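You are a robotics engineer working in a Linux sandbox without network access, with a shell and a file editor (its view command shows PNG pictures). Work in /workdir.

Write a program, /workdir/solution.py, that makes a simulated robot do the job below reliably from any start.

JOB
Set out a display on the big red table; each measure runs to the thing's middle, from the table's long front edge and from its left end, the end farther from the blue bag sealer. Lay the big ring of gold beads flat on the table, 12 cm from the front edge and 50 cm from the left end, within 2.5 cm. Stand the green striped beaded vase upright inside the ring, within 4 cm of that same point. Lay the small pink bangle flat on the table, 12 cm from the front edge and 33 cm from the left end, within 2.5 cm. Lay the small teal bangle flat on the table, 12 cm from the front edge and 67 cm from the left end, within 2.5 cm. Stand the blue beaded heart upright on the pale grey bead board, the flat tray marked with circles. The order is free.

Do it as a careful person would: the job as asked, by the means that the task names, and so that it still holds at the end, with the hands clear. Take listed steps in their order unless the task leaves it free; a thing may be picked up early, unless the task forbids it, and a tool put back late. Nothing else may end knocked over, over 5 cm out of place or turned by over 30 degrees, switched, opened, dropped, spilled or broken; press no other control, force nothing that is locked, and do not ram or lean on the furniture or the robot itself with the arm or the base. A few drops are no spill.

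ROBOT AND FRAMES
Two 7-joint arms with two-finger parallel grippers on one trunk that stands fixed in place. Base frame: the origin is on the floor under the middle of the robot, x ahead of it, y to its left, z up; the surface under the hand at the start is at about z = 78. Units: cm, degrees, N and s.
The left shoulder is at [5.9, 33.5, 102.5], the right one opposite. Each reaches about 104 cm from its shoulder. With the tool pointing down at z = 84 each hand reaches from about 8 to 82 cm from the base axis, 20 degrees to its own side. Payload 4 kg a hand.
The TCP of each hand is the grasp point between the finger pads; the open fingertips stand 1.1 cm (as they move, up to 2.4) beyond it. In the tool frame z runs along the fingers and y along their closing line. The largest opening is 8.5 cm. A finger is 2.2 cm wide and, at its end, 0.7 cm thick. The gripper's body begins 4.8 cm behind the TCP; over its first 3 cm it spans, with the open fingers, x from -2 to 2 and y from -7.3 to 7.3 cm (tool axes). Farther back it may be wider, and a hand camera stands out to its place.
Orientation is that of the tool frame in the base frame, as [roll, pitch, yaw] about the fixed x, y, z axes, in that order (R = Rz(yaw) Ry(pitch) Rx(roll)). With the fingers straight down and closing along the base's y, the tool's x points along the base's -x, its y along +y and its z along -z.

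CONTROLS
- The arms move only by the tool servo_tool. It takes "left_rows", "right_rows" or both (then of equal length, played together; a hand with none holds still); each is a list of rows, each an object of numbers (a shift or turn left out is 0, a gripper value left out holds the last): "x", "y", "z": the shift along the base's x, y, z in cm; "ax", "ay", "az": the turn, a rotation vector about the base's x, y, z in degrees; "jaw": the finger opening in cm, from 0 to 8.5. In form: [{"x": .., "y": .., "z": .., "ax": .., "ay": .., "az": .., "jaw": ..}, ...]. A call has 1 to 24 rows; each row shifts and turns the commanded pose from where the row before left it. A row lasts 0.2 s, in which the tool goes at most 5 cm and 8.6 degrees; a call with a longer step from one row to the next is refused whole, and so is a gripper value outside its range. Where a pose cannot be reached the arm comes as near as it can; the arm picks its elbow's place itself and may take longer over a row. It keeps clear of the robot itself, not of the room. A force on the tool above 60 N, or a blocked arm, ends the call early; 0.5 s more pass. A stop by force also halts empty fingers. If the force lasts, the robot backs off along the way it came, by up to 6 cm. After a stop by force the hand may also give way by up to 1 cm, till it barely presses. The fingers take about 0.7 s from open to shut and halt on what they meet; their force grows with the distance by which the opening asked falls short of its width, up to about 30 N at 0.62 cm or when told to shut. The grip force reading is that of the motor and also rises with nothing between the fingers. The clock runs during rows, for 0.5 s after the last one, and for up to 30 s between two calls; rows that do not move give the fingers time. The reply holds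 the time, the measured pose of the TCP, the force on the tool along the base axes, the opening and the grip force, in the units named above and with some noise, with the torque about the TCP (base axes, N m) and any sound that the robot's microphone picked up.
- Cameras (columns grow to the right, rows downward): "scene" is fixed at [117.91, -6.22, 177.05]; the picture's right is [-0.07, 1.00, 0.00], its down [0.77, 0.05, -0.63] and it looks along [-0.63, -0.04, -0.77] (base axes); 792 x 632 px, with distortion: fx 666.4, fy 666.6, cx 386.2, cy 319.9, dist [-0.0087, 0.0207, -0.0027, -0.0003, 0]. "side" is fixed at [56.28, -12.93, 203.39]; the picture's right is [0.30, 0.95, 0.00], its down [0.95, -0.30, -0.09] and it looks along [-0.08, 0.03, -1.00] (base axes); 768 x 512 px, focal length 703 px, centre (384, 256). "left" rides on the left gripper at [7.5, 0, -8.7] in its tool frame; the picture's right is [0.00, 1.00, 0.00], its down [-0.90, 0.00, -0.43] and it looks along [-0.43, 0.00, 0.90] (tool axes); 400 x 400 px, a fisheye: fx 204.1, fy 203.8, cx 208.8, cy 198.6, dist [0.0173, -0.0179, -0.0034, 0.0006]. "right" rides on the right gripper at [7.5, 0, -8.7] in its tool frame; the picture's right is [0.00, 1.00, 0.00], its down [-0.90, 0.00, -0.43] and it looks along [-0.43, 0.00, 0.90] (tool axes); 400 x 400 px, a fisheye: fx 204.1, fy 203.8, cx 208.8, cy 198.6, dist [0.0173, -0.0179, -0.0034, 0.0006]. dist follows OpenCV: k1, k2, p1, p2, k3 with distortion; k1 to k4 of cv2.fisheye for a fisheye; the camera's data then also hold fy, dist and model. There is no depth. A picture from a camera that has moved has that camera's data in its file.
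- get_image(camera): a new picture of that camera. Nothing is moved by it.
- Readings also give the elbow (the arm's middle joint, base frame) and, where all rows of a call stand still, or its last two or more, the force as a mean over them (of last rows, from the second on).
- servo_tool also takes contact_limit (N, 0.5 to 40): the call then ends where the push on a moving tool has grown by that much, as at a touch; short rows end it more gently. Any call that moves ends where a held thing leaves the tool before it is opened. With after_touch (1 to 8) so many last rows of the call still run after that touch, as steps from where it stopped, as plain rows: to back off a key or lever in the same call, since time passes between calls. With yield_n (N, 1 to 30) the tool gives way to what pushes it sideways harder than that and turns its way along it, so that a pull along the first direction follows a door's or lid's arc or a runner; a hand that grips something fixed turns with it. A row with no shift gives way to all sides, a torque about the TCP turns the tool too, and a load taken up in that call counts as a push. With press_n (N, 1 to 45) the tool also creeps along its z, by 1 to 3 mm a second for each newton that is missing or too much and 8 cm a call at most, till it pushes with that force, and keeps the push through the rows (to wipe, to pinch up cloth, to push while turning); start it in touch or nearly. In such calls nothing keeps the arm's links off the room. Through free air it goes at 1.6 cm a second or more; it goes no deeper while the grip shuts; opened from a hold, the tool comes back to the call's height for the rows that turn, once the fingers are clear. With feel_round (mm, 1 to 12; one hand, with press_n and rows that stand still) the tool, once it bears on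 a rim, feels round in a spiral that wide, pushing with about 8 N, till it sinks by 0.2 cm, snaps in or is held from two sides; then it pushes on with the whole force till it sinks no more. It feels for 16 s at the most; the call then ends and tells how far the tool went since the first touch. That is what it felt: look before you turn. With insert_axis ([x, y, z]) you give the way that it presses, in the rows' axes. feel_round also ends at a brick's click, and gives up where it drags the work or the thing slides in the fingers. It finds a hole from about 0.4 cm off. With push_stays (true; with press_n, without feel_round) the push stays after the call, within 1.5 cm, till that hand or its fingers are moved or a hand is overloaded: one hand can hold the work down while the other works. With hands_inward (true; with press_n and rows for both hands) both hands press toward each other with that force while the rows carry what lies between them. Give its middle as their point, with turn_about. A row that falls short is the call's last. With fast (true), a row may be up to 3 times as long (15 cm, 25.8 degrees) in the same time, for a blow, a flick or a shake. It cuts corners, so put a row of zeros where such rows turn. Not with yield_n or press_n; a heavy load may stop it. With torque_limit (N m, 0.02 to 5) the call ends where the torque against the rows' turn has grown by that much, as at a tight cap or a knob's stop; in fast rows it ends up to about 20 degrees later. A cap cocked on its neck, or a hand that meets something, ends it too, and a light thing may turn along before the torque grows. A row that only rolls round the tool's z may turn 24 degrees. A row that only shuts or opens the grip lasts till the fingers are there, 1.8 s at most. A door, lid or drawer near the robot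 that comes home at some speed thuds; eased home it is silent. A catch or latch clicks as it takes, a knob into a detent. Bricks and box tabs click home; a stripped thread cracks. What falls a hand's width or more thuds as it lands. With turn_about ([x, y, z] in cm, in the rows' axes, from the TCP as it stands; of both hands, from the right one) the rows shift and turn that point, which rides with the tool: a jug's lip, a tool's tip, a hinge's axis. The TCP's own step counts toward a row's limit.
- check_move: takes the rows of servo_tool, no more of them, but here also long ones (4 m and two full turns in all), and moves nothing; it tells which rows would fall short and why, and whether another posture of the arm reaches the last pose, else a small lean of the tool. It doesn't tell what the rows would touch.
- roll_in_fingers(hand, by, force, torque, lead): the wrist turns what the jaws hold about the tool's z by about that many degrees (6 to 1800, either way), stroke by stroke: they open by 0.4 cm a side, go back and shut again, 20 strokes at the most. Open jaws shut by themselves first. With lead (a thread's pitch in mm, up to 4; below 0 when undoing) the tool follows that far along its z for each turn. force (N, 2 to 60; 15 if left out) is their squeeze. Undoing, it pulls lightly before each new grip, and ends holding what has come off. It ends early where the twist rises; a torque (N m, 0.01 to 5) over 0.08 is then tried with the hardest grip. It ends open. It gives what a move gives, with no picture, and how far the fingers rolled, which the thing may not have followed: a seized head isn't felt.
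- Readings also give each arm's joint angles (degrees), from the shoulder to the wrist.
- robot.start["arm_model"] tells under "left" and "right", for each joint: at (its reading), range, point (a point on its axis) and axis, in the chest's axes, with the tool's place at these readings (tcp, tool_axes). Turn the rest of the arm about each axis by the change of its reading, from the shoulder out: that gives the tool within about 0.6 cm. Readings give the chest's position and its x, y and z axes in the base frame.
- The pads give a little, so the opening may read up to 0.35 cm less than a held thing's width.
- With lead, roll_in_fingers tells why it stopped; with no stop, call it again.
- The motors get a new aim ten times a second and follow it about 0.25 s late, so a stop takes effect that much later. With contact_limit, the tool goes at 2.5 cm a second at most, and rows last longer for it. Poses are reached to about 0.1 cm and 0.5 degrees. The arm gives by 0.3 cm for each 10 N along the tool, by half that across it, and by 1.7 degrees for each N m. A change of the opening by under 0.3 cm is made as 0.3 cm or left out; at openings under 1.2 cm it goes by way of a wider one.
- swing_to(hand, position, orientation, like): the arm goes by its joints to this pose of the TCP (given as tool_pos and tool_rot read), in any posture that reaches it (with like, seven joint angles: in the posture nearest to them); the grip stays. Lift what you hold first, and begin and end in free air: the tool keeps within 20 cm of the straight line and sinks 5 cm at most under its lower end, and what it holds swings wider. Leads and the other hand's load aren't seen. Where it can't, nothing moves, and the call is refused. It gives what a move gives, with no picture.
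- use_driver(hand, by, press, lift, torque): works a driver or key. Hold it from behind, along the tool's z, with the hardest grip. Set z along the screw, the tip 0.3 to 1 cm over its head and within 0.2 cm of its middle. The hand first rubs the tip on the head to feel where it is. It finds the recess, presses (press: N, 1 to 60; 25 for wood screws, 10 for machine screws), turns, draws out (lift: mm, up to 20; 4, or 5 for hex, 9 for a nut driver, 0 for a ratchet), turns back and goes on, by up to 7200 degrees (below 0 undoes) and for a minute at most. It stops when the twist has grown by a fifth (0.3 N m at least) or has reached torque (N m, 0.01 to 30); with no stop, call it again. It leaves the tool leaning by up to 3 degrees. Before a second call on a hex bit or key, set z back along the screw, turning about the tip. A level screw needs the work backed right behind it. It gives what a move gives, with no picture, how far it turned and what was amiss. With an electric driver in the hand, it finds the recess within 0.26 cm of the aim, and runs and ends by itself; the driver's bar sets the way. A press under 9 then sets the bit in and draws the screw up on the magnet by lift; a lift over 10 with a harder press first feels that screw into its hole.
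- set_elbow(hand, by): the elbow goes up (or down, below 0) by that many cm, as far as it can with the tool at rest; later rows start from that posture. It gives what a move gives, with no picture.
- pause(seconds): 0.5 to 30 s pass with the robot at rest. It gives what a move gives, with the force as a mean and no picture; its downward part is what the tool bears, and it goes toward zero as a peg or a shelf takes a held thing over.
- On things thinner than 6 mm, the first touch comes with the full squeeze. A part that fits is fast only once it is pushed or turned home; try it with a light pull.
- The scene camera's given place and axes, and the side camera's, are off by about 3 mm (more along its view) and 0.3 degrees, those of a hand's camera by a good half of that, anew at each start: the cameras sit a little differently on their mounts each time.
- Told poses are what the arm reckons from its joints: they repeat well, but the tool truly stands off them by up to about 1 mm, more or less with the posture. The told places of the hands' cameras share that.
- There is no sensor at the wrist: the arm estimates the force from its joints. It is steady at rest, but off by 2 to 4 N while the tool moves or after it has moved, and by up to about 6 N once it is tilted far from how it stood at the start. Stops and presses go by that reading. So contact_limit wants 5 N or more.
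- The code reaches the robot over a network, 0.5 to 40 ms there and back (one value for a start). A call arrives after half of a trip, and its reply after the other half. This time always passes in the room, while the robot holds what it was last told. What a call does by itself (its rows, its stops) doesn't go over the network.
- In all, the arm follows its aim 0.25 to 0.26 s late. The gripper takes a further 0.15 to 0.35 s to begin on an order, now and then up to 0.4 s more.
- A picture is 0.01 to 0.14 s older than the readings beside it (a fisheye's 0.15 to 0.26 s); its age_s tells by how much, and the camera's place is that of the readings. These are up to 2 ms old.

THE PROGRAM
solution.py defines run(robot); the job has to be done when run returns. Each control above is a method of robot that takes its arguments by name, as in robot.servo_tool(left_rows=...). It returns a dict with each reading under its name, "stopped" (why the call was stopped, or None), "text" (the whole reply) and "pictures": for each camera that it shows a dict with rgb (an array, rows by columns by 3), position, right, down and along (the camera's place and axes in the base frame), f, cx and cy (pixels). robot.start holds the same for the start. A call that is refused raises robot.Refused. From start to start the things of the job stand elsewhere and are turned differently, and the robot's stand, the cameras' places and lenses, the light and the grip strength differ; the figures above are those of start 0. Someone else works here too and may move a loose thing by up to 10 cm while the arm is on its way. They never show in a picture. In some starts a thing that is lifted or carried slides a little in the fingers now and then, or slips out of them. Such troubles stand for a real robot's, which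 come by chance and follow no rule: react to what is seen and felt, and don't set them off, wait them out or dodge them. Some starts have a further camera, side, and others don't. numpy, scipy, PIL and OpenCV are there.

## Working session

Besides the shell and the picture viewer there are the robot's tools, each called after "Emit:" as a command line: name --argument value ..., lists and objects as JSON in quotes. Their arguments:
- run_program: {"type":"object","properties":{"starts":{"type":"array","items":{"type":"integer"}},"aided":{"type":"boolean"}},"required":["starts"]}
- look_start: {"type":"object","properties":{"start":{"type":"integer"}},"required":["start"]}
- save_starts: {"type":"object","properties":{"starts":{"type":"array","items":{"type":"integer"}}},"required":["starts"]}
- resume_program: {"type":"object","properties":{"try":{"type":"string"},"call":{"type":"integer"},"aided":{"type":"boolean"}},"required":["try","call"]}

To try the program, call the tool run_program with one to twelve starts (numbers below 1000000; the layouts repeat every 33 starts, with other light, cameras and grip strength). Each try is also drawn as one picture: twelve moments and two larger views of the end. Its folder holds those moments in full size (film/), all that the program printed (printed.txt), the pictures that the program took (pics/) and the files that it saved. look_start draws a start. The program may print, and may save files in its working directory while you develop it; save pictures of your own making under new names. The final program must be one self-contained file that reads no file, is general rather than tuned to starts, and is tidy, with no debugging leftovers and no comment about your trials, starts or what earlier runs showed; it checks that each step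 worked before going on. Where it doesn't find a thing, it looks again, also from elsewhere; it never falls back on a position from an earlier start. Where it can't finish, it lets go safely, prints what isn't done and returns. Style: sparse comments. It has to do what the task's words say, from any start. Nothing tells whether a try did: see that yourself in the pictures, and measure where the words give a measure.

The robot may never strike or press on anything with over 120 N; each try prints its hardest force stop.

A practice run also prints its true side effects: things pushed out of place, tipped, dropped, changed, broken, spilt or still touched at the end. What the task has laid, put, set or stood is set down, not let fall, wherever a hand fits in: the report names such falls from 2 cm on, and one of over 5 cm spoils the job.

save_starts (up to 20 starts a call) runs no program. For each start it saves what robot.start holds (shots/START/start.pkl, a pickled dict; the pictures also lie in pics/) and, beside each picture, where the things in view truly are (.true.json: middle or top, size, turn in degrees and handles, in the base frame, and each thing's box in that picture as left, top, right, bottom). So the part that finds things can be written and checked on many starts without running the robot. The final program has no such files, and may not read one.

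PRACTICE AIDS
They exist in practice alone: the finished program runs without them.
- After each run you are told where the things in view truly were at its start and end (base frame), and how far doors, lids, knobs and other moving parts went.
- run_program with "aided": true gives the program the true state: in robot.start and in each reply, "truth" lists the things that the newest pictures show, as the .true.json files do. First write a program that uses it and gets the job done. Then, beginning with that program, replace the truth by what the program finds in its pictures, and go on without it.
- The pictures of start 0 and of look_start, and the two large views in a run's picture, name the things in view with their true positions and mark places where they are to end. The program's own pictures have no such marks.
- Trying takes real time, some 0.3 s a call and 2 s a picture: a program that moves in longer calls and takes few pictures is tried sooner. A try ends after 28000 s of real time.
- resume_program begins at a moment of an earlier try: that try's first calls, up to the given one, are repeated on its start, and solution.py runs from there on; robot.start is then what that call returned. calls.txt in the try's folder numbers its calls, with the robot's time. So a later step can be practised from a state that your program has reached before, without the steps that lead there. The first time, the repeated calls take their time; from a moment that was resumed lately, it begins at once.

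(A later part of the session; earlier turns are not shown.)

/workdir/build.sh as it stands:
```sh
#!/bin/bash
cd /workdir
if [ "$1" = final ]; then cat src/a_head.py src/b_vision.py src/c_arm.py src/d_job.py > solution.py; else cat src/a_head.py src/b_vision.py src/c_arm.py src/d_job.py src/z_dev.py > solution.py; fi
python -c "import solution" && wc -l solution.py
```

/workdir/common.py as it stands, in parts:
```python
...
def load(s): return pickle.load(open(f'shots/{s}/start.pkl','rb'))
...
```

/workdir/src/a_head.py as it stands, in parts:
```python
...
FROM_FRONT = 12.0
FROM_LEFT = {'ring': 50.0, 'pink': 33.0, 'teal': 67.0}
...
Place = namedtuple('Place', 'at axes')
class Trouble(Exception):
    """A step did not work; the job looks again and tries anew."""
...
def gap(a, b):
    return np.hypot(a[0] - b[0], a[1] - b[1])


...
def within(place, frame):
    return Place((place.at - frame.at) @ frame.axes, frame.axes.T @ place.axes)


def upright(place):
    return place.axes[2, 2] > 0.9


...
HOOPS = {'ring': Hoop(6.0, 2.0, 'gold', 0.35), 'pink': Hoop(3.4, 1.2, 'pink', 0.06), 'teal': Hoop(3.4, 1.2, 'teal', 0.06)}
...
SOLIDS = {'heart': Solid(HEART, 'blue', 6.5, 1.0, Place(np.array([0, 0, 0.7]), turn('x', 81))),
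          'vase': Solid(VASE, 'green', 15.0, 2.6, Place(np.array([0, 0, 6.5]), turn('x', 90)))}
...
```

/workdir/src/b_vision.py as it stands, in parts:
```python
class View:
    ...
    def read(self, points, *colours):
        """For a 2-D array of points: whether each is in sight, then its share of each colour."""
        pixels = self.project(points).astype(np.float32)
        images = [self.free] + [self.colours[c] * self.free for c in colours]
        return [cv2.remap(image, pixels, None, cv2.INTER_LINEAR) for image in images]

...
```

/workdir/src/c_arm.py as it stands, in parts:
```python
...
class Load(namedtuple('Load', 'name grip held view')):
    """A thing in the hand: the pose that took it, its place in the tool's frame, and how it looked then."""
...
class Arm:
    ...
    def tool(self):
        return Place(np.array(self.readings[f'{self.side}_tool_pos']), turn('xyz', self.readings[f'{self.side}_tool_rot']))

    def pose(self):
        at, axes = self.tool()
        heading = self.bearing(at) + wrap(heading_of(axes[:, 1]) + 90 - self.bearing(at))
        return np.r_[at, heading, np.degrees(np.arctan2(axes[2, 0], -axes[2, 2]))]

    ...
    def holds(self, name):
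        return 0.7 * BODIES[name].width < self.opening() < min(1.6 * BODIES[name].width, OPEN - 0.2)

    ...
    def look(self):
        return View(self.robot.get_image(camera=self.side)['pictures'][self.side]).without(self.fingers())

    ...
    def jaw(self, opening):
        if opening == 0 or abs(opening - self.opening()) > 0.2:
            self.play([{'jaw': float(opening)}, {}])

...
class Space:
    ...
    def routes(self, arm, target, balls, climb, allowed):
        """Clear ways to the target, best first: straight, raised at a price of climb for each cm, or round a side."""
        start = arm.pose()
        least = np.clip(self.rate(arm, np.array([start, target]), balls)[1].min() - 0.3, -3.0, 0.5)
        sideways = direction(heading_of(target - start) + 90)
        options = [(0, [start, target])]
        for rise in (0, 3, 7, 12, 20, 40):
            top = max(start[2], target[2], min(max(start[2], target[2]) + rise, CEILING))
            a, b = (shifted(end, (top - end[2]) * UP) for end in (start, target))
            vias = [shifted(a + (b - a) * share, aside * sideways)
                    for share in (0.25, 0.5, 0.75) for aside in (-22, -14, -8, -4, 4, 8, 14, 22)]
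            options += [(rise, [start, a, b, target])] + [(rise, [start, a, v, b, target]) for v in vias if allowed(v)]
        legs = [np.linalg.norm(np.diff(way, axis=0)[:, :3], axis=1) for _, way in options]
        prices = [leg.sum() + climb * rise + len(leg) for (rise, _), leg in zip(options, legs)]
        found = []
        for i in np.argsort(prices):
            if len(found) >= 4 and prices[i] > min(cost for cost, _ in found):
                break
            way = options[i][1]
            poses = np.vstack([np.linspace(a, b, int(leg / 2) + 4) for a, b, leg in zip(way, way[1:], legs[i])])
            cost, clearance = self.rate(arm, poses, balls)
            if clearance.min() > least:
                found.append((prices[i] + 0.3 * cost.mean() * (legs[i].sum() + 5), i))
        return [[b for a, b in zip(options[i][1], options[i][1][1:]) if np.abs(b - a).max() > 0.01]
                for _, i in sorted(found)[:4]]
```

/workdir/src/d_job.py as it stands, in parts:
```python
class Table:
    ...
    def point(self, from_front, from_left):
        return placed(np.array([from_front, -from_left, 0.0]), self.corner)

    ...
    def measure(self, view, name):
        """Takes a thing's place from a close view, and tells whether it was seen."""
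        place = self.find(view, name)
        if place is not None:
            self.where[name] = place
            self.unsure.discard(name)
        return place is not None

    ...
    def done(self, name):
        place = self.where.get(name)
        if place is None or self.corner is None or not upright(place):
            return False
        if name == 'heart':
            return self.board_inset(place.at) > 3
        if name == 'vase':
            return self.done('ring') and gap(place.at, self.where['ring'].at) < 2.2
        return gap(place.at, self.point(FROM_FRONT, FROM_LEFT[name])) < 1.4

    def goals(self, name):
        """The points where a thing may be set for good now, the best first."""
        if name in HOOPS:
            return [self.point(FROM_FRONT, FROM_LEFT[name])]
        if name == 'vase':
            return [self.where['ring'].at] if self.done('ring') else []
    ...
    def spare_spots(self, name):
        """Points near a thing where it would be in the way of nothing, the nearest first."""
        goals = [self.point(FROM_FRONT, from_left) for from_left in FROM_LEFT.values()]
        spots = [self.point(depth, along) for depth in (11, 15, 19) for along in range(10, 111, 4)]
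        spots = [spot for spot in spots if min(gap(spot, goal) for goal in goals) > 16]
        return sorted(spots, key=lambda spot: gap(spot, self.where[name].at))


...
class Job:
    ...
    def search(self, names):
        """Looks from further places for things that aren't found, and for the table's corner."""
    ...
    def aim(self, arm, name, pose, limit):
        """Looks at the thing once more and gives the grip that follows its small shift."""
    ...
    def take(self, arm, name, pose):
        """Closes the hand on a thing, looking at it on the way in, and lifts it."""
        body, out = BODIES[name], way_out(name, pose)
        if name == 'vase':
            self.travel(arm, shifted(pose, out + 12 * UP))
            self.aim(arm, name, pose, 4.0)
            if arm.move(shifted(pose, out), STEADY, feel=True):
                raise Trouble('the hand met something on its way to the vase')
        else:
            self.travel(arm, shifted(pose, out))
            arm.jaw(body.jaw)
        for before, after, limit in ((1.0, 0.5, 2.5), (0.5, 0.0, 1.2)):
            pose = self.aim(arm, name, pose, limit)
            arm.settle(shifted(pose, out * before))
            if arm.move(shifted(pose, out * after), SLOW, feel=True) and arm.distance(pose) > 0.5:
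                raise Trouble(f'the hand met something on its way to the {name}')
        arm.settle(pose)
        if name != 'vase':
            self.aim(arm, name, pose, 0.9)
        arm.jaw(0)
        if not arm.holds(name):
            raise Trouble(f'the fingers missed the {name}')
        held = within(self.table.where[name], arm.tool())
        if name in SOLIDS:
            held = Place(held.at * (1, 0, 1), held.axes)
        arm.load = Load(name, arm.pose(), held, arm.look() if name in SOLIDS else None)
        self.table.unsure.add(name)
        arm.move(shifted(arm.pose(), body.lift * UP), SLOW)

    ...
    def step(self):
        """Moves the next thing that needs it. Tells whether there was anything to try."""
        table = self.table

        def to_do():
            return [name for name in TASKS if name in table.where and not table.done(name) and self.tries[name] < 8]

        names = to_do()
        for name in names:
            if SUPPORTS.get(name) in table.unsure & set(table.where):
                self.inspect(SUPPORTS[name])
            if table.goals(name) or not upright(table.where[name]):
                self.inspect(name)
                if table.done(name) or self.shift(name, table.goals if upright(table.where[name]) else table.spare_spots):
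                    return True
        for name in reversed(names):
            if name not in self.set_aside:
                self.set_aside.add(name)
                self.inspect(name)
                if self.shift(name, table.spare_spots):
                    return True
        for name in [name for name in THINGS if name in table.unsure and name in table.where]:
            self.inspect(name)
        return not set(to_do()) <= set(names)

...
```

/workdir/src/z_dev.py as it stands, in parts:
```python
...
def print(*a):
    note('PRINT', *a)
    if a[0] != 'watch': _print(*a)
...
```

```bash
cd /workdir && python - <<'EOF'
s=open('src/d_job.py').read()
s=s.replace('''        goals = [self.point(FROM_FRONT, from_left) for from_left in FROM_LEFT.values()]
        spots = [self.point(depth, along) for depth in (11, 15, 19) for along in range(10, 111, 4)]
        spots = [spot for spot in spots if min(gap(spot, goal) for goal in goals) > 16]
        return sorted(spots, key=lambda spot: gap(spot, self.where[name].at))
''','''        goals = [self.goals(hoop)[0] for hoop in HOOPS if not self.done(hoop)]
        spots = [self.point(depth, along) for depth in (11, 15, 19, 23) for along in range(10, 111, 4)]
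        spots = [spot for spot in spots if all(gap(spot, goal) > 16 for goal in goals)]
        return sorted(spots, key=lambda spot: gap(spot, self.where[name].at))

    def any_spots(self, name):
        return self.goals(name) + self.spare_spots(name)
''')
s=s.replace("table.goals if upright(table.where[name]) else table.spare_spots","table.goals if upright(table.where[name]) else table.any_spots")
s=s.replace('''        if name != 'vase':
            self.aim(arm, name, pose, 0.9)
        arm.jaw(0)
        if not arm.holds(name):
            raise Trouble(f'the fingers missed the {name}')
        held = within(self.table.where[name], arm.tool())
        if name in SOLIDS:
            held = Place(held.at * (1, 0, 1), held.axes)
        arm.load = Load(name, arm.pose(), held, arm.look() if name in SOLIDS else None)
''','''        if name == 'heart':
            self.aim(arm, name, pose, 0.9)
        arm.jaw(0)
        if not arm.holds(name):
            raise Trouble(f'the fingers missed the {name}')
        view = arm.look()
        if name in HOOPS:
            self.table.measure(view, name)
        at, axes = within(self.table.where[name], arm.tool())
        arm.load = Load(name, arm.pose(), Place(at * (1, name in HOOPS, 1), axes), view)
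''')
s=s.replace("FROM_LEFT[name])) < 1.4","FROM_LEFT[name])) < 1.3")
open('src/d_job.py','w').write(s)
s=open('src/c_arm.py').read()
s=s.replace("for rise in (0, 3, 7, 12, 20, 40):","for rise in (0, 1.2, 3, 7, 12, 20, 40):")
open('src/c_arm.py','w').write(s)
EOF
./build.sh
cat > summ.py <<'EOF'
import sys,pickle,glob,re,numpy as np
np.set_printoptions(precision=1,suppress=True)
for d in sys.argv[1:]:
    o=open(d+'/out.txt').read(); C=pickle.load(open(d+'/calls.pkl','rb'))
    m=re.search(r'CORNER \[(.*?)\]',o); c=np.array(m.group(1).split(),float)
    T=[t for x in C if x[0]!='plan' for t in (x[2].get('truth') or []) if 'front edge' in t['name']]
    e=(c[:2]-(T[0]['top'][0]-12.5,T[0]['top'][1]+65)) if T else ''
    P=[l.split()[1]+':'+('None' if 'None' in l else l.split("'")[1][0]+'%.0f'%float(l.split(']')[0].split(',')[-1])) for l in o.split('\n') if 'PLAN' in l]
    print(d[5:],'corner',e,' '.join(P),'searches',o.count('search>follow'),'checks',o.count(' check '),'|',[l[6:70] for l in o.split('\n') if l.startswith('PRINT') and 'set out' not in l or 'REFUSED' in l])
EOF
python summ.py runs/008_* | cut -c1-120
```

```text
1152 solution.py
008_start40 corner [0.1 0.2] ring:l0 pink:l16 teal:r16 heart:l24 vase:r90 searches 0 checks 0 | ['watch heart [ 0.12 -0.
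008_start41 corner [-0.  -0.1] ring:l0 pink:r20 teal:r8 heart:l30 vase:r90 searches 0 checks 0 | ['watch heart [-0.73  0
008_start44 corner [0.5 0.5] ring:r0 pink:r8 teal:r4 heart:l26 vase:r90 searches 0 checks 0 | ['watch heart [ 0.66 -0.12
008_start45 corner [0.2 0.5] ring:r0 pink:l24 pink:l0 teal:r24 heart:l32 vase:r90 searches 1 checks 0 | ['the pink slipp
008_start46 corner [-0.3  0.6] ring:r0 pink:l28 teal:r24 teal:r0 heart:l36 vase:r90 searches 0 checks 0 | ['the teal sli
008_start47 corner [-0.1 -0.7] ring:r0 pink:l16 teal:r16 heart:l20 vase:r90 searches 0 checks 0 | ['watch heart [-0.5   
```

Emit:
run_program --starts '[48,50,51,52,53,54,57,58,59,60,61,62]' --aided true

```text
start 48: the program ran to its end; ended at 287 s after 182 calls; force stops 0; side effects: none; picture: runs/013_start48/film.png
truly, at the start (base frame, cm): bead ring middle [54.0, -7.7, 79.0], turned 175.0 degrees; threading table front edge top [47.5, -9.0, 78.0], turned -90.0 degrees; striped beaded vase middle [42.8, -58.8, 93.4], turned 21.0 degrees; bead bangle middle [72.3, 0.0, 79.1], turned -90.0 degrees; bead bangle middle [72.8, -10.0, 79.1], turned -90.0 degrees; beaded heart middle [58.7, 46.3, 83.4], turned 136.0 degrees; bead board top [72.3, -5.0, 78.5], turned -90.0 degrees; beaded duck middle [65.2, 21.6, 81.7], turned -110.0 degrees; bead cup middle [69.3, 30.0, 81.8], turned -90.0 degrees; thread spool middle [69.3, 14.0, 80.2], turned -90.0 degrees; bead cup middle [71.3, 39.0, 81.8], turned -90.0 degrees; jar lid middle [69.3, -28.5, 87.4], turned -90.0 degrees; beading needle middle [79.3, 18.5, 78.9], turned -90.0 degrees; bead cup middle [72.3, 48.0, 81.8], turned -90.0 degrees; screw-top jar middle [69.3, -28.5, 82.9], turned -90.0 degrees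; bag sealer time dial middle [67.1, -38.5, 83.2], turned to 0.0 degrees (shut 0.0, open 180.0)
truly, at the end (base frame, cm): bead ring middle [47.2, 6.6, 79.0], turned -176.0 degrees; threading table front edge top [47.5, -9.0, 78.0], turned -90.0 degrees; striped beaded vase middle [47.3, 6.7, 93.4], turned 99.0 degrees; bead bangle middle [47.2, 23.3, 78.6], turned -36.0 degrees; bead bangle middle [47.1, -10.4, 78.6], turned -114.0 degrees; beaded heart middle [71.8, -5.0, 83.9], turned 150.0 degrees; bead board top [72.3, -5.0, 78.5], turned -90.0 degrees; jar lid middle [69.3, -28.5, 87.4], turned -90.0 degrees; bag sealer time dial middle [67.1, -38.5, 83.2], turned to 0.0 degrees (shut 0.0, open 180.0); screw-top jar middle [69.3, -28.5, 82.9], turned -90.0 degrees; beaded duck middle [65.2, 21.6, 81.7], turned -110.0 degrees; bead cup middle [69.3, 30.0, 81.8], turned -90.0 degrees
truly, parts that move: bag sealer time dial turns from 0 (shut) to 180 (open) degrees: 0 at the start, 0 to 0 on the way, 0 at the end; counting scale tare button slides from 0 (shut) to 2 (open) mm: -0 at the start, -0 to -0 on the way, -0 at the end; bead spinner power switch turns from -28 (shut) to 28 (open) degrees: -28 at the start, -28 to -28 on the way, -28 at the end; bag sealer power switch turns from -28 (shut) to 28 (open) degrees: -28 at the start, -28 to -28 on the way, -28 at the end; bag sealer arm turns from -13 (shut) to 0 (open) degrees: -13 at the start, -13 to -13 on the way, -13 at the end
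The display is set out.

start 50: the program ran to its end; ended at 297 s after 189 calls; force stops 0; side effects: none; picture: runs/013_start50/film.png
truly, at the start (base frame, cm): bead ring middle [48.6, -14.1, 79.0], turned 140.0 degrees; threading table front edge top [52.5, -14.0, 78.0], turned -90.0 degrees; striped beaded vase middle [52.4, -68.0, 93.4], turned 80.0 degrees; bead bangle middle [77.2, -5.0, 79.1], turned -90.0 degrees; bead bangle middle [77.7, -15.0, 79.1], turned -90.0 degrees; beaded heart middle [47.3, 32.9, 83.4], turned -126.0 degrees; bead board top [77.2, -10.0, 78.5], turned -90.0 degrees; jar lid middle [74.2, -33.5, 87.4], turned -90.0 degrees; screw-top jar middle [74.2, -33.5, 82.9], turned -90.0 degrees; bag sealer time dial middle [72.1, -43.5, 83.2], turned to 0.0 degrees (shut 0.0, open 180.0); beaded duck middle [70.1, 16.5, 81.7], turned -110.0 degrees; beaded pen pot middle [79.2, -27.0, 82.3], turned -90.0 degrees; thread spool middle [74.2, 9.0, 80.2], turned -90.0 degrees; bead cup middle [74.2, 25.0, 81.8], turned -90.0 degrees
truly, at the end (base frame, cm): bead ring middle [52.0, 1.4, 79.0], turned 153.0 degrees; threading table front edge top [52.5, -14.0, 78.0], turned -90.0 degrees; striped beaded vase middle [52.4, 1.2, 93.4], turned 155.0 degrees; bead bangle middle [51.9, 18.5, 78.6], turned -76.0 degrees; bead bangle middle [52.0, -15.6, 78.6], turned -127.0 degrees; beaded heart middle [76.9, -9.5, 83.9], turned -161.0 degrees; bead board top [77.2, -10.0, 78.5], turned -90.0 degrees; jar lid middle [74.2, -33.5, 87.4], turned -90.0 degrees
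truly, parts that move: bag sealer time dial turns from 0 (shut) to 180 (open) degrees: 0 at the start, 0 to 0 on the way, 0 at the end; counting scale tare button slides from 0 (shut) to 2 (open) mm: -0 at the start, -0 to -0 on the way, -0 at the end; bead gauge power switch turns from -28 (shut) to 28 (open) degrees: -28 at the start, -28 to -28 on the way, -28 at the end; bag sealer power switch turns from -28 (shut) to 28 (open) degrees: -28 at the start, -28 to -28 on the way, -28 at the end; bag sealer arm turns from -13 (shut) to 0 (open) degrees: -13 at the start, -13 to -13 on the way, -13 at the end
The display is set out.

start 51: the program ran to its end; ended at 316 s after 196 calls; force stops 0; side effects: none; picture: runs/013_start51/film.png
truly, at the start (base frame, cm): bead ring middle [43.6, -22.4, 79.0], turned 68.0 degrees; threading table front edge top [47.5, -9.0, 78.0], turned -90.0 degrees; striped beaded vase middle [51.3, -49.9, 93.4], turned -129.0 degrees; bead bangle middle [77.4, 0.0, 79.1], turned -90.0 degrees; bead bangle middle [77.9, -10.0, 79.1], turned -90.0 degrees; beaded heart middle [59.1, 42.0, 83.4], turned -27.0 degrees; bead board top [77.4, -5.0, 78.5], turned -90.0 degrees; beaded duck middle [70.3, 21.5, 81.7], turned -110.0 degrees; thread spool middle [74.4, 14.0, 80.2], turned -90.0 degrees; bead cup middle [74.4, 30.0, 81.8], turned -90.0 degrees; jar lid middle [74.4, -28.5, 87.4], turned -90.0 degrees
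truly, at the end (base frame, cm): bead ring middle [46.8, 6.9, 79.0], turned 84.0 degrees; threading table front edge top [47.5, -9.0, 78.0], turned -90.0 degrees; striped beaded vase middle [46.9, 7.4, 93.4], turned -64.0 degrees; bead bangle middle [46.8, 23.5, 78.6], turned -118.0 degrees; bead bangle middle [46.8, -10.6, 78.6], turned -130.0 degrees; beaded heart middle [76.9, -4.9, 83.9], turned -27.0 degrees; bead board top [77.4, -5.0, 78.5], turned -90.0 degrees; jar lid middle [74.4, -28.5, 87.4], turned -90.0 degrees; bag sealer time dial middle [67.1, -38.5, 83.2], turned to 0.0 degrees (shut 0.0, open 180.0)
truly, parts that move: bag sealer time dial turns from 0 (shut) to 180 (open) degrees: 0 at the start, 0 to 0 on the way, 0 at the end; bag sealer power switch turns from -28 (shut) to 28 (open) degrees: -28 at the start, -28 to -28 on the way, -28 at the end; bag sealer arm turns from -13 (shut) to 0 (open) degrees: -13 at the start, -13 to -13 on the way, -13 at the end; bead gauge power switch turns from -28 (shut) to 28 (open) degrees: -28 at the start, -28 to -28 on the way, -28 at the end; bead spinner power switch turns from -28 (shut) to 28 (open) degrees: -28 at the start, -28 to -28 on the way, -28 at the end; counting scale tare button slides from 0 (shut) to 2 (open) mm: -0 at the start, -0 to -0 on the way, -0 at the end
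The display is set out.

start 52: the program ran to its end; ended at 325 s after 214 calls; force stops 0; side effects: none; picture: runs/013_start52/film.png
truly, at the start (base frame, cm): bead ring middle [42.8, -20.2, 79.0], turned -98.0 degrees; threading table front edge top [47.5, -9.0, 78.0], turned -90.0 degrees; striped beaded vase middle [58.3, -40.4, 93.4], turned 94.0 degrees; bead bangle middle [75.0, 4.0, 79.1], turned -90.0 degrees; bead bangle middle [75.5, -6.0, 79.1], turned -90.0 degrees; beaded heart middle [54.2, 35.2, 83.4], turned -146.0 degrees; bead board top [75.0, -1.0, 78.5], turned -90.0 degrees; jar lid middle [72.0, -24.5, 87.4], turned -90.0 degrees; beaded duck middle [67.9, 25.5, 81.7], turned -110.0 degrees; screw-top jar middle [72.0, -24.5, 82.9], turned -90.0 degrees; thread spool middle [72.0, 18.0, 80.2], turned -90.0 degrees; bag sealer time dial middle [67.1, -38.5, 83.2], turned to 0.0 degrees (shut 0.0, open 180.0); beaded pen pot middle [77.0, -18.0, 82.3], turned -90.0 degrees; bead cup middle [72.0, 34.0, 81.8], turned -90.0 degrees
truly, at the end (base frame, cm): bead ring middle [47.0, 6.1, 79.0], turned -89.0 degrees; threading table front edge top [47.5, -9.0, 78.0], turned -90.0 degrees; striped beaded vase middle [47.0, 6.4, 93.4], turned 145.0 degrees; bead bangle middle [47.3, 23.2, 78.6], turned -18.0 degrees; bead bangle middle [46.8, -10.9, 78.6], turned -119.0 degrees; beaded heart middle [74.8, -0.5, 83.9], turned 154.0 degrees; bead board top [75.0, -1.0, 78.5], turned -90.0 degrees; jar lid middle [72.0, -24.5, 87.4], turned -90.0 degrees; bag sealer time dial middle [67.1, -38.5, 83.2], turned to 0.0 degrees (shut 0.0, open 180.0); beaded duck middle [67.9, 25.5, 81.7], turned -110.0 degrees
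truly, parts that move: bag sealer time dial turns from 0 (shut) to 180 (open) degrees: 0 at the start, 0 to 0 on the way, 0 at the end; bead gauge power switch turns from -28 (shut) to 28 (open) degrees: -28 at the start, -28 to -28 on the way, -28 at the end; counting scale tare button slides from 0 (shut) to 2 (open) mm: -0 at the start, -0 to -0 on the way, -0 at the end; bead spinner power switch turns from -28 (shut) to 28 (open) degrees: -28 at the start, -28 to -28 on the way, -28 at the end; bag sealer power switch turns from -28 (shut) to 28 (open) degrees: -28 at the start, -28 to -28 on the way, -28 at the end; bag sealer arm turns from -13 (shut) to 0 (open) degrees: -13 at the start, -13 to -13 on the way, -13 at the end
the pink slipped out of the fingers
The display is set out.

start 53: the program ran to its end; ended at 347 s after 224 calls; force stops 0; side effects: none; picture: runs/013_start53/film.png
truly, at the start (base frame, cm): bead ring middle [62.0, -14.8, 79.0], turned -165.0 degrees; threading table front edge top [52.5, -9.0, 78.0], turned -90.0 degrees; striped beaded vase middle [55.4, -56.5, 93.4], turned 43.0 degrees; bead bangle middle [80.0, 2.1, 79.1], turned -90.0 degrees; bead bangle middle [80.5, -7.9, 79.1], turned -90.0 degrees; beaded heart middle [58.0, 35.3, 83.4], turned -77.0 degrees; bead board top [80.0, -2.9, 78.5], turned -90.0 degrees; beaded duck middle [72.9, 23.6, 81.7], turned -110.0 degrees; jar lid middle [77.0, -26.4, 87.4], turned -90.0 degrees; thread spool middle [77.0, 16.1, 80.2], turned -90.0 degrees
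truly, at the end (base frame, cm): bead ring middle [52.2, 6.1, 79.0], turned -139.0 degrees; threading table front edge top [52.5, -9.0, 78.0], turned -90.0 degrees; striped beaded vase middle [52.5, 5.5, 93.4], turned 118.0 degrees; bead bangle middle [51.9, 23.1, 78.6], turned -14.0 degrees; bead bangle middle [52.0, -10.8, 78.6], turned -118.0 degrees; beaded heart middle [79.9, -2.9, 83.9], turned -27.0 degrees; bead board top [80.0, -2.9, 78.5], turned -90.0 degrees; jar lid middle [77.0, -26.4, 87.4], turned -90.0 degrees
truly, parts that move: bag sealer time dial turns from 0 (shut) to 180 (open) degrees: 0 at the start, 0 to 0 on the way, 0 at the end; bag sealer arm turns from -13 (shut) to 0 (open) degrees: -13 at the start, -13 to -13 on the way, -13 at the end; bead gauge power switch turns from -28 (shut) to 28 (open) degrees: -28 at the start, -28 to -28 on the way, -28 at the end; bead spinner power switch turns from -28 (shut) to 28 (open) degrees: -28 at the start, -28 to -28 on the way, -28 at the end; counting scale tare button slides from 0 (shut) to 2 (open) mm: -0 at the start, -0 to -0 on the way, -0 at the end; bag sealer power switch turns from -28 (shut) to 28 (open) degrees: -28 at the start, -28 to -28 on the way, -28 at the end
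the left arm was stopped in row 4 (left hand): the held thing left the tool; the commanded pose is now the measured one
the heart met something before it was down
The display is set out.

start 54: the program ran to its end; ended at 572 s after 402 calls; force stops 0; side effects: scale was pushed out of place; cup empty was pushed out of place; picture: runs/013_start54/film.png
truly, at the start (base frame, cm): bead ring middle [46.1, -10.9, 79.0], turned -87.0 degrees; threading table front edge top [47.5, -9.0, 78.0], turned -90.0 degrees; striped beaded vase middle [53.8, -57.2, 93.4], turned 22.0 degrees; bead bangle middle [69.9, 0.0, 79.1], turned -90.0 degrees; bead bangle middle [70.4, -10.0, 79.1], turned -90.0 degrees; beaded heart middle [45.2, 44.9, 83.4], turned -86.0 degrees; bead board top [69.9, -5.0, 78.5], turned -90.0 degrees; beaded duck middle [62.8, 21.5, 81.7], turned -110.0 degrees; jar lid middle [66.9, -28.5, 87.4], turned -90.0 degrees; thread spool middle [66.9, 14.0, 80.2], turned -90.0 degrees; bead cup middle [66.9, 30.0, 81.8], turned -90.0 degrees; screw-top jar middle [66.9, -28.5, 82.9], turned -90.0 degrees; bag sealer time dial middle [67.1, -38.5, 83.2], turned to 0.0 degrees (shut 0.0, open 180.0); beaded pen pot middle [71.9, -22.0, 82.3], turned -90.0 degrees; bead cup middle [68.9, 39.0, 81.8], turned -90.0 degrees
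truly, at the end (base frame, cm): bead ring middle [47.0, 5.5, 79.0], turned -73.0 degrees; threading table front edge top [47.5, -9.0, 78.0], turned -90.0 degrees; striped beaded vase middle [46.9, 5.7, 93.4], turned 91.0 degrees; bead bangle middle [47.2, 23.0, 78.6], turned 3.0 degrees; bead bangle middle [71.5, -11.4, 79.1], turned -97.0 degrees; beaded heart middle [57.9, 41.8, 83.4], turned -171.0 degrees; bead board top [71.5, -5.2, 78.5], turned -93.0 degrees; jar lid middle [66.9, -28.5, 87.4], turned -90.0 degrees; bag sealer time dial middle [67.1, -38.5, 83.2], turned to 0.0 degrees (shut 0.0, open 180.0); screw-top jar middle [66.9, -28.5, 82.9], turned -90.0 degrees; beaded duck middle [62.8, 21.5, 81.7], turned -110.0 degrees; bead cup middle [66.9, 30.0, 81.8], turned -90.0 degrees
truly, parts that move: bag sealer time dial turns from 0 (shut) to 180 (open) degrees: 0 at the start, 0 to 0 on the way, 0 at the end; counting scale tare button slides from 0 (shut) to 2 (open) mm: -0 at the start, -0 to -0 on the way, -0 at the end; bead spinner power switch turns from -28 (shut) to 28 (open) degrees: -28 at the start, -28 to -28 on the way, -28 at the end; bead spinner bowl turns from 0 (shut) to 360 (open) degrees: 0 at the start, 0 to 0 on the way, 0 at the end; bag sealer power switch turns from -28 (shut) to 28 (open) degrees: -28 at the start, -28 to -28 on the way, -28 at the end; bag sealer arm turns from -13 (shut) to 0 (open) degrees: -13 at the start, -13 to -13 on the way, -13 at the end
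the left arm finds no clear way
the left arm finds no clear way
the left arm finds no clear way
the hand met something on its way to the teal
the hand met something on its way to the teal
the hand met something on its way to the teal
the hand met something on its way to the teal
the left arm finds no clear way
the hand met something on its way to the teal
the hand met something on its way to the teal
Not done: lay the teal bangle; stand the heart on the board

start 57: the program ran to its end; ended at 288 s after 185 calls; force stops 0; side effects: none; picture: runs/013_start57/film.png
truly, at the start (base frame, cm): bead ring middle [55.1, -20.1, 79.0], turned -104.0 degrees; threading table front edge top [57.5, -9.0, 78.0], turned -90.0 degrees; striped beaded vase middle [62.1, -53.3, 93.4], turned -84.0 degrees; bead bangle middle [80.8, 0.0, 79.1], turned -90.0 degrees; bead bangle middle [81.3, -10.0, 79.1], turned -90.0 degrees; beaded heart middle [50.9, 37.2, 83.4], turned 125.0 degrees; bead board top [80.8, -5.0, 78.5], turned -90.0 degrees; jar lid middle [77.8, -28.5, 87.4], turned -90.0 degrees
truly, at the end (base frame, cm): bead ring middle [57.0, 6.0, 79.0], turned -82.0 degrees; threading table front edge top [57.5, -9.0, 78.0], turned -90.0 degrees; striped beaded vase middle [56.5, 6.0, 93.4], turned -27.0 degrees; bead bangle middle [57.0, 23.2, 78.6], turned -78.0 degrees; bead bangle middle [57.0, -10.6, 78.6], turned -95.0 degrees; beaded heart middle [81.0, -4.9, 83.9], turned 153.0 degrees; bead board top [80.8, -5.0, 78.5], turned -90.0 degrees; jar lid middle [77.8, -28.5, 87.4], turned -90.0 degrees
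truly, parts that move: bag sealer time dial turns from 0 (shut) to 180 (open) degrees: 0 at the start, 0 to 0 on the way, 0 at the end; bag sealer power switch turns from -28 (shut) to 28 (open) degrees: -28 at the start, -28 to -28 on the way, -28 at the end; bag sealer arm turns from -13 (shut) to 0 (open) degrees: -13 at the start, -13 to -13 on the way, -13 at the end; counting scale tare button slides from 0 (shut) to 2 (open) mm: -0 at the start, -0 to -0 on the way, -0 at the end
The display is set out.

start 58: the program ran to its end; ended at 319 s after 196 calls; force stops 0; side effects: none; picture: runs/013_start58/film.png
truly, at the start (base frame, cm): bead ring middle [55.6, -17.8, 79.0], turned -20.0 degrees; threading table front edge top [47.5, -9.0, 78.0], turned -90.0 degrees; striped beaded vase middle [46.2, -42.5, 93.4], turned -116.0 degrees; bead bangle middle [79.3, 0.0, 79.1], turned -90.0 degrees; bead bangle middle [79.8, -10.0, 79.1], turned -90.0 degrees; beaded heart middle [46.1, 37.3, 83.4], turned -51.0 degrees; bead board top [79.3, -5.0, 78.5], turned -90.0 degrees; bag sealer time dial middle [67.1, -38.5, 83.2], turned to 0.0 degrees (shut 0.0, open 180.0); jar lid middle [76.3, -28.5, 87.4], turned -90.0 degrees
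truly, at the end (base frame, cm): bead ring middle [47.5, 5.9, 79.0], turned 4.0 degrees; threading table front edge top [47.5, -9.0, 78.0], turned -90.0 degrees; striped beaded vase middle [47.9, 6.0, 93.4], turned -60.0 degrees; bead bangle middle [47.0, 23.4, 78.6], turned -71.0 degrees; bead bangle middle [47.1, -10.7, 78.6], turned -142.0 degrees; beaded heart middle [79.4, -5.0, 83.9], turned -27.0 degrees; bead board top [79.3, -5.0, 78.5], turned -90.0 degrees; bag sealer time dial middle [67.1, -38.5, 83.2], turned to 0.0 degrees (shut 0.0, open 180.0); jar lid middle [76.3, -28.5, 87.4], turned -90.0 degrees
truly, parts that move: bag sealer time dial turns from 0 (shut) to 180 (open) degrees: 0 at the start, 0 to 0 on the way, 0 at the end; bag sealer arm turns from -13 (shut) to 0 (open) degrees: -13 at the start, -13 to -13 on the way, -13 at the end; bag sealer power switch turns from -28 (shut) to 28 (open) degrees: -28 at the start, -28 to -28 on the way, -28 at the end; bead spinner power switch turns from -28 (shut) to 28 (open) degrees: -28 at the start, -28 to -28 on the way, -28 at the end; bead gauge power switch turns from -28 (shut) to 28 (open) degrees: -28 at the start, -28 to -28 on the way, -28 at the end; counting scale tare button slides from 0 (shut) to 2 (open) mm: -0 at the start, -0 to -0 on the way, -0 at the end
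The display is set out.

start 59: the program ran to its end; ended at 309 s after 196 calls; force stops 0; side effects: none; picture: runs/013_start59/film.png
truly, at the start (base frame, cm): bead ring middle [53.5, -20.1, 79.0], turned -167.0 degrees; threading table front edge top [47.5, -9.0, 78.0], turned -90.0 degrees; striped beaded vase middle [49.6, -39.7, 93.4], turned -109.0 degrees; bead bangle middle [79.6, 0.0, 79.1], turned -90.0 degrees; bead bangle middle [80.1, -10.0, 79.1], turned -90.0 degrees; beaded heart middle [42.5, 39.9, 83.4], turned -125.0 degrees; bead board top [79.6, -5.0, 78.5], turned -90.0 degrees; beaded duck middle [72.5, 21.6, 81.7], turned -110.0 degrees
truly, at the end (base frame, cm): bead ring middle [47.0, 6.4, 79.0], turned -160.0 degrees; threading table front edge top [47.5, -9.0, 78.0], turned -90.0 degrees; striped beaded vase middle [47.1, 6.5, 93.4], turned -58.0 degrees; bead bangle middle [47.0, 23.5, 78.6], turned -72.0 degrees; bead bangle middle [47.0, -10.7, 78.6], turned -99.0 degrees; beaded heart middle [79.4, -4.9, 83.9], turned -27.0 degrees; bead board top [79.6, -5.0, 78.5], turned -90.0 degrees; bag sealer time dial middle [67.1, -38.5, 83.2], turned to 0.0 degrees (shut 0.0, open 180.0); jar lid middle [76.6, -28.5, 87.4], turned -90.0 degrees
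truly, parts that move: bag sealer time dial turns from 0 (shut) to 180 (open) degrees: 0 at the start, 0 to 0 on the way, 0 at the end; bag sealer arm turns from -13 (shut) to 0 (open) degrees: -13 at the start, -13 to -13 on the way, -13 at the end; bag sealer power switch turns from -28 (shut) to 28 (open) degrees: -28 at the start, -28 to -28 on the way, -28 at the end; bead spinner power switch turns from -28 (shut) to 28 (open) degrees: -28 at the start, -28 to -28 on the way, -28 at the end; bead gauge power switch turns from -28 (shut) to 28 (open) degrees: -28 at the start, -28 to -28 on the way, -28 at the end; bead gauge thumb lever turns from 0 (shut) to 17 (open) degrees: -0 at the start, -0 to -0 on the way, -0 at the end; counting scale tare button slides from 0 (shut) to 2 (open) mm: -0 at the start, -0 to -0 on the way, -0 at the end
The display is set out.

start 60: the program ran to its end; ended at 288 s after 188 calls; force stops 0; side effects: none; picture: runs/013_start60/film.png
truly, at the start (base frame, cm): bead ring middle [47.3, -17.5, 79.0], turned -45.0 degrees; threading table front edge top [52.5, -14.0, 78.0], turned -90.0 degrees; striped beaded vase middle [62.4, -49.6, 93.4], turned 5.0 degrees; bead bangle middle [77.6, -5.0, 79.1], turned -90.0 degrees; bead bangle middle [78.1, -15.0, 79.1], turned -90.0 degrees; beaded heart middle [49.3, 29.5, 83.4], turned -168.0 degrees; bead board top [77.6, -10.0, 78.5], turned -90.0 degrees; jar lid middle [74.6, -33.5, 87.4], turned -90.0 degrees; beaded duck middle [70.5, 16.5, 81.7], turned -110.0 degrees; screw-top jar middle [74.6, -33.5, 82.9], turned -90.0 degrees; thread spool middle [74.6, 9.0, 80.2], turned -90.0 degrees
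truly, at the end (base frame, cm): bead ring middle [51.9, 1.5, 79.0], turned -25.0 degrees; threading table front edge top [52.5, -14.0, 78.0], turned -90.0 degrees; striped beaded vase middle [52.5, 1.6, 93.4], turned 55.0 degrees; bead bangle middle [51.9, 18.4, 78.6], turned -51.0 degrees; bead bangle middle [51.9, -15.6, 78.6], turned -102.0 degrees; beaded heart middle [76.5, -10.8, 83.9], turned -162.0 degrees; bead board top [77.6, -10.0, 78.5], turned -90.0 degrees; jar lid middle [74.6, -33.5, 87.4], turned -90.0 degrees
truly, parts that move: bag sealer time dial turns from 0 (shut) to 180 (open) degrees: 0 at the start, 0 to 0 on the way, 0 at the end; bead gauge power switch turns from -28 (shut) to 28 (open) degrees: -28 at the start, -28 to -28 on the way, -28 at the end; counting scale tare button slides from 0 (shut) to 2 (open) mm: -0 at the start, -0 to -0 on the way, -0 at the end; bag sealer power switch turns from -28 (shut) to 28 (open) degrees: -28 at the start, -28 to -28 on the way, -28 at the end; bag sealer arm turns from -13 (shut) to 0 (open) degrees: -13 at the start, -13 to -13 on the way, -13 at the end
The display is set out.

start 61: the program ran to its end; ended at 514 s after 382 calls; force stops 0; side effects: heart blue tipped; picture: runs/013_start61/film.png
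truly, at the start (base frame, cm): bead ring middle [47.7, -24.0, 79.0], turned 92.0 degrees; threading table front edge top [52.5, -14.0, 78.0], turned -90.0 degrees; striped beaded vase middle [60.1, -58.8, 93.4], turned 68.0 degrees; bead bangle middle [76.1, -5.0, 79.1], turned -90.0 degrees; bead bangle middle [76.6, -15.0, 79.1], turned -90.0 degrees; beaded heart middle [44.0, 39.0, 83.4], turned -85.0 degrees; bead board top [76.1, -10.0, 78.5], turned -90.0 degrees; jar lid middle [73.1, -33.5, 87.4], turned -90.0 degrees; screw-top jar middle [73.1, -33.5, 82.9], turned -90.0 degrees
truly, at the end (base frame, cm): bead ring middle [52.0, 1.4, 79.0], turned 117.0 degrees; threading table front edge top [52.5, -14.0, 78.0], turned -90.0 degrees; striped beaded vase middle [51.8, 1.9, 93.4], turned 131.0 degrees; bead bangle middle [78.0, -2.4, 79.1], turned -102.0 degrees; bead bangle middle [51.8, -15.6, 78.6], turned -114.0 degrees; beaded heart middle [75.0, -10.6, 81.0], turned -106.0 degrees; bead board top [76.1, -9.8, 78.5], turned -90.0 degrees; jar lid middle [73.1, -33.5, 87.4], turned -90.0 degrees
truly, parts that move: bag sealer time dial turns from 0 (shut) to 180 (open) degrees: 0 at the start, 0 to 0 on the way, 0 at the end; bag sealer arm turns from -13 (shut) to 0 (open) degrees: -13 at the start, -13 to -13 on the way, -13 at the end; bag sealer power switch turns from -28 (shut) to 28 (open) degrees: -28 at the start, -28 to -28 on the way, -28 at the end; counting scale tare button slides from 0 (shut) to 2 (open) mm: -0 at the start, -0 to -0 on the way, -0 at the end
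the right arm finds no clear way
the right arm finds no clear way
the right arm finds no clear way
the right arm finds no clear way
the right arm finds no clear way
the right arm finds no clear way
the right arm finds no clear way
Not done: lay the pink bangle; stand the heart on the board

start 62: the program ran to its end; ended at 279 s after 181 calls; force stops 0; side effects: none; picture: runs/013_start62/film.png
truly, at the start (base frame, cm): bead ring middle [43.2, -20.2, 79.0], turned 17.0 degrees; threading table front edge top [47.5, -9.0, 78.0], turned -90.0 degrees; striped beaded vase middle [54.6, -58.0, 93.4], turned -176.0 degrees; bead bangle middle [75.0, 3.5, 79.1], turned -90.0 degrees; bead bangle middle [75.5, -6.5, 79.1], turned -90.0 degrees; beaded heart middle [47.8, 36.4, 83.4], turned -49.0 degrees; bead board top [75.0, -1.5, 78.5], turned -90.0 degrees; jar lid middle [72.0, -25.0, 87.4], turned -90.0 degrees; bag sealer time dial middle [67.1, -38.5, 83.2], turned to 0.0 degrees (shut 0.0, open 180.0); screw-top jar middle [72.0, -25.0, 82.9], turned -90.0 degrees; beaded pen pot middle [77.0, -18.5, 82.3], turned -90.0 degrees; beaded duck middle [67.9, 25.0, 81.7], turned -110.0 degrees; thread spool middle [72.0, 17.5, 80.2], turned -90.0 degrees
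truly, at the end (base frame, cm): bead ring middle [47.1, 6.3, 79.0], turned 42.0 degrees; threading table front edge top [47.5, -9.0, 78.0], turned -90.0 degrees; striped beaded vase middle [47.2, 6.3, 93.4], turned -105.0 degrees; bead bangle middle [47.3, 23.2, 78.6], turned -50.0 degrees; bead bangle middle [46.9, -10.9, 78.6], turned -107.0 degrees; beaded heart middle [74.7, -1.4, 83.9], turned -26.0 degrees; bead board top [75.0, -1.5, 78.5], turned -90.0 degrees; jar lid middle [72.0, -25.0, 87.4], turned -90.0 degrees; bag sealer time dial middle [67.1, -38.5, 83.2], turned to 0.0 degrees (shut 0.0, open 180.0); beaded duck middle [67.9, 25.0, 81.7], turned -110.0 degrees
truly, parts that move: bag sealer time dial turns from 0 (shut) to 180 (open) degrees: 0 at the start, 0 to 0 on the way, 0 at the end; bag sealer power switch turns from -28 (shut) to 28 (open) degrees: -28 at the start, -28 to -28 on the way, -28 at the end; bag sealer arm turns from -13 (shut) to 0 (open) degrees: -13 at the start, -13 to -13 on the way, -13 at the end; bead gauge power switch turns from -28 (shut) to 28 (open) degrees: -28 at the start, -28 to -28 on the way, -28 at the end; counting scale tare button slides from 0 (shut) to 2 (open) mm: -0 at the start, -0 to -0 on the way, -0 at the end; bead spinner power switch turns from -28 (shut) to 28 (open) degrees: -28 at the start, -28 to -28 on the way, -28 at the end
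The display is set out.
```

```bash
cd /workdir && python summ.py runs/013_* | cut -c1-210; python events.py runs/013_start5[234] runs/013_start61 | cut -c1-200
```

```text
013_start48 corner [0.2 0.5] ring:l0 pink:l16 teal:r8 heart:l22 vase:r90 searches 0 checks 0 | ['watch [ 0.01 -0.01  0.05] -0.29835212722063886']
013_start50 corner [-0.   0.5] ring:l0 pink:r20 teal:r16 heart:r26 vase:r90 searches 0 checks 0 | ['watch [ 0.04 -0.01  0.11] -0.11619537515031197']
013_start51 corner [-0.1  0.5] ring:r0 pink:l24 teal:l32 heart:l30 vase:r90 searches 0 checks 0 | ['watch [ 0.09 -0.04 -0.23] 0.46114705375754284']
013_start52 corner [0.2 0.5] ring:l0 pink:l16 pink:l16 teal:l28 heart:l24 vase:r90 searches 0 checks 0 | ['the pink slipped out of the fingers', 'watch [-0.06 -0.02 -0.1 ] 0.1290860821667792']
013_start53 corner [0.1 0.1] ring:r0 pink:l24 teal:l36 heart:l34 heart:l34 vase:r90 searches 0 checks 0 | ['the left arm was stopped in row 4 (left hand): the held thing le', 'the heart met something before it 
013_start54 corner [ 0.1 -0.2] ring:l0 pink:l12 pink:l12 teal:l36 teal:r36 teal:r40 teal:l40 teal:r32 teal:l32 teal:l40 teal:l40 heart:l38 vase:r90 heart:l38 searches 2 checks 0 | ['the left arm finds no clear 
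013_start57 corner [0.1 0. ] ring:r0 pink:r28 teal:r24 heart:l36 vase:r90 searches 0 checks 0 | ['watch [ 0.02 -0.   -0.11] 0.06545018716009565']
013_start58 corner [0.2 0.4] ring:r0 pink:r28 teal:l36 heart:l30 vase:r90 searches 0 checks 0 | ['watch [-0.26 -0.06  0.12] -0.4168620894547814']
013_start59 corner [0.2 0.5] ring:r0 pink:r36 teal:r20 heart:l40 vase:r90 searches 1 checks 0 | ['watch [-0.07 -0.08  0.13] -0.2633160315720744']
013_start60 corner [0.1 0.5] ring:r0 pink:r20 teal:r16 heart:r32 vase:r90 searches 0 checks 0 | ['watch [-0.22 -0.04 -0.5 ] 1.0082554997339344']
013_start61 corner [-0.   0.5] ring:r0 teal:r12 heart:l34 heart:r-24 heart:r-20 heart:r-16 heart:r-24 heart:r-20 heart:r-16 heart:r-24 vase:r90 searches 60 checks 0 | ['the right arm finds no clear way', 'the r
013_start62 corner [0.5 0.3] ring:r0 pink:l16 teal:r16 heart:l24 vase:r90 searches 0 checks 0 | ['watch [-0.02 -0.03 -0.1 ] 0.10718592074518085']
== runs/013_start52
29 81.5 take l pink [75.2  4.  79.1] -> [74.6  4.2 79.1] yaw -92.0 -82.0 tilt 0 0 tcp [72.5  2.  81.3] [72.5  2.  83. ] o 0.0 rel [-1.   0.3  1.4]
== runs/013_start53
11 38.0 take r bead ring [ 62.  -14.8  79. ] -> [ 61.5 -15.   79. ] yaw -165.0 -161.0 tilt 0 0 tcp [ 63.7 -20.4  80.6] [ 63.7 -20.4  80.6] o 1.96 rel [-0.5  0.   0. ]
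67 189.1 put>follow l beaded heart [57.9 35.3 85.9] -> [58.  35.1 83.5] yaw -77.0 -68.0 tilt 0 1 tcp [57.9 35.5 88.2] [57.9 35.5 88.9] o 4.49 rel [-1.5  0.   2.7]
107 304.0 put>follow r striped beaded vase [ 55.4 -56.4  98.1] -> [ 54.1 -41.2  97.9] yaw 44.0 69.0 tilt 0 1 tcp [ 55.5 -56.2 108.4] [ 54.7 -40.6 108.4] o 6.6 rel [-0.2 -0.1 -0.6]
== runs/013_start54
33 92.6 let_go>put>release l bead board top [69.9 -4.8 78.5] -> [69.8 -5.4 78.5] yaw -90.0 -90.0 tilt None None tcp [69.7  3.4 81.1] [69.6  3.4 81. ] o 3.4 rel [-0.   0.6 -0.1]
33 92.6 let_go>put>release l pink [70.   0.1 79.1] -> [69.9 -0.8 79.1] yaw -85.0 -85.0 tilt 0 0 tcp [69.7  3.4 81.1] [69.6  3.4 81. ] o 3.4 rel [-0.   0.9 -0.1]
33 92.6 let_go>put>release l teal [70.4 -9.9 79.1] -> [ 70.3 -10.7  79.1] yaw -90.0 -90.0 tilt 0 0 tcp [69.7  3.4 81.1] [69.6  3.4 81. ] o 3.4 rel [-0.   0.8 -0.1]
44 119.3 take l bead board top [69.8 -5.4 78.5] -> [70.7 -5.7 78.5] yaw -90.0 -93.0 tilt None None tcp [66.4 -0.7 81. ] [66.4 -0.7 81.1] o 1.18 rel [ 0.3 -0.9  0.2]
44 119.3 take l teal [ 70.3 -10.7  79.1] -> [ 71.  -11.1  79.1] yaw -90.0 -93.0 tilt 0 0 tcp [66.4 -0.7 81. ] [66.4 -0.7 81.1] o 1.18 rel [ 0.4 -0.7  0.2]
51 137.9 put>release l pink [47.2 22.9 79.1] -> [47.2 23.  78.6] yaw 3.0 3.0 tilt 1 0 tcp [46.6 19.6 81.1] [46.6 19.6 81.1] o 3.44 rel [-0.1 -0.1  0.5]
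65 171.6 take l bead board top [70.7 -5.7 78.5] -> [71.1 -4.9 78.5] yaw -93.0 -93.0 tilt None None tcp [ 69.1 -14.   81. ] [ 69.1 -14.1  81.1] o 1.18 rel [-0.  -0.9  0.1]
152 397.6 put>follow l counting scale tare button [81.9 36.4 81.4] -> [84.8 35.9 81.4] yaw None None tilt None None tcp [62.  41.2 88.8] [78.4 37.8 88.8] o 5.37 rel [ -0.6 -15.1  -0.4]
152 397.6 put>follow l counting scale [89.9 43.  80.1] -> [92.4 42.9 80.1] yaw -90.0 -87.0 tilt 0 0 tcp [62.  41.2 88.8] [78.4 37.8 88.8] o 5.37 rel [ -0.3 -21.7  -0.3]
153 400.6 put>follow l counting scale tare button [84.8 35.9 81.4] -> [97.1 38.2 81.4] yaw None None tilt None None tcp [78.4 37.8 88.8] [90.  41.  88.7] o 5.37 rel [ 1.6 -1.2  1.2]
153 400.6 put>follow l counting scale [92.4 42.9 80.1] -> [104.   45.9  80.1] yaw -87.0 -81.0 tilt 0 0 tcp [78.4 37.8 88.8] [90.  41.  88.7] o 5.37 rel [-0.3 -5.4 -0.3]
156 405.5 put l counting scale tare button [97.1 38.2 81.4] -> [98.4 38.2 81.4] yaw None None tilt None None tcp [90.  40.9 88.6] [90.  40.9 86.3] o 5.37 rel [ 2.4  0.2 -1. ]
156 405.5 put l counting scale [104.   45.9  80.1] -> [105.2  46.1  80.1] yaw -81.0 -80.0 tilt 0 0 tcp [90.  40.9 88.6] [90.  40.9 86.3] o 5.37 rel [ 2.3 -0.1 -1. ]
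157 406.8 put>release l beaded heart [90.4 41.  84. ] -> [90.  40.8 83.4] yaw -175.0 -177.0 tilt 0 0 tcp [90.  40.9 86.3] [90.  40.9 86.4] o 6.1 rel [-0.8  0.1  0.2]
== runs/013_start61
99 281.6 put>release l beaded heart [75.6 -9.8 85.1] -> [ 75.5 -10.1  85. ] yaw -31.0 -33.0 tilt 1 4 tcp [75.6 -9.8 87.5] [75.6 -9.7 87.5] o 6.12 rel [0.  0.4 0.2]
100 282.9 put>release l beaded heart [ 75.5 -10.1  85. ] -> [ 75.2 -11.   84.7] yaw -33.0 -33.0 tilt 4 13 tcp [75.6 -9.7 87.5] [75.6 -9.7 87.5] o 8.53 rel [0.  0.9 0.4]
101 285.1 put>release l beaded heart [ 75.2 -11.   84.7] -> [ 75.  -10.6  81. ] yaw -33.0 -106.0 tilt 13 81 tcp [75.6 -9.7 87.5] [75.5 -9.7 94.5] o 8.53 rel [-6.3 -0.2  8.6]
101 285.1 put>release l pink [76.1 -5.  79.1] -> [78.  -2.4 79.1] yaw -90.0 -102.0 tilt 0 0 tcp [75.6 -9.7 87.5] [75.5 -9.7 94.5] o 8.53 rel [-3.8 -3.1  6. ]
```

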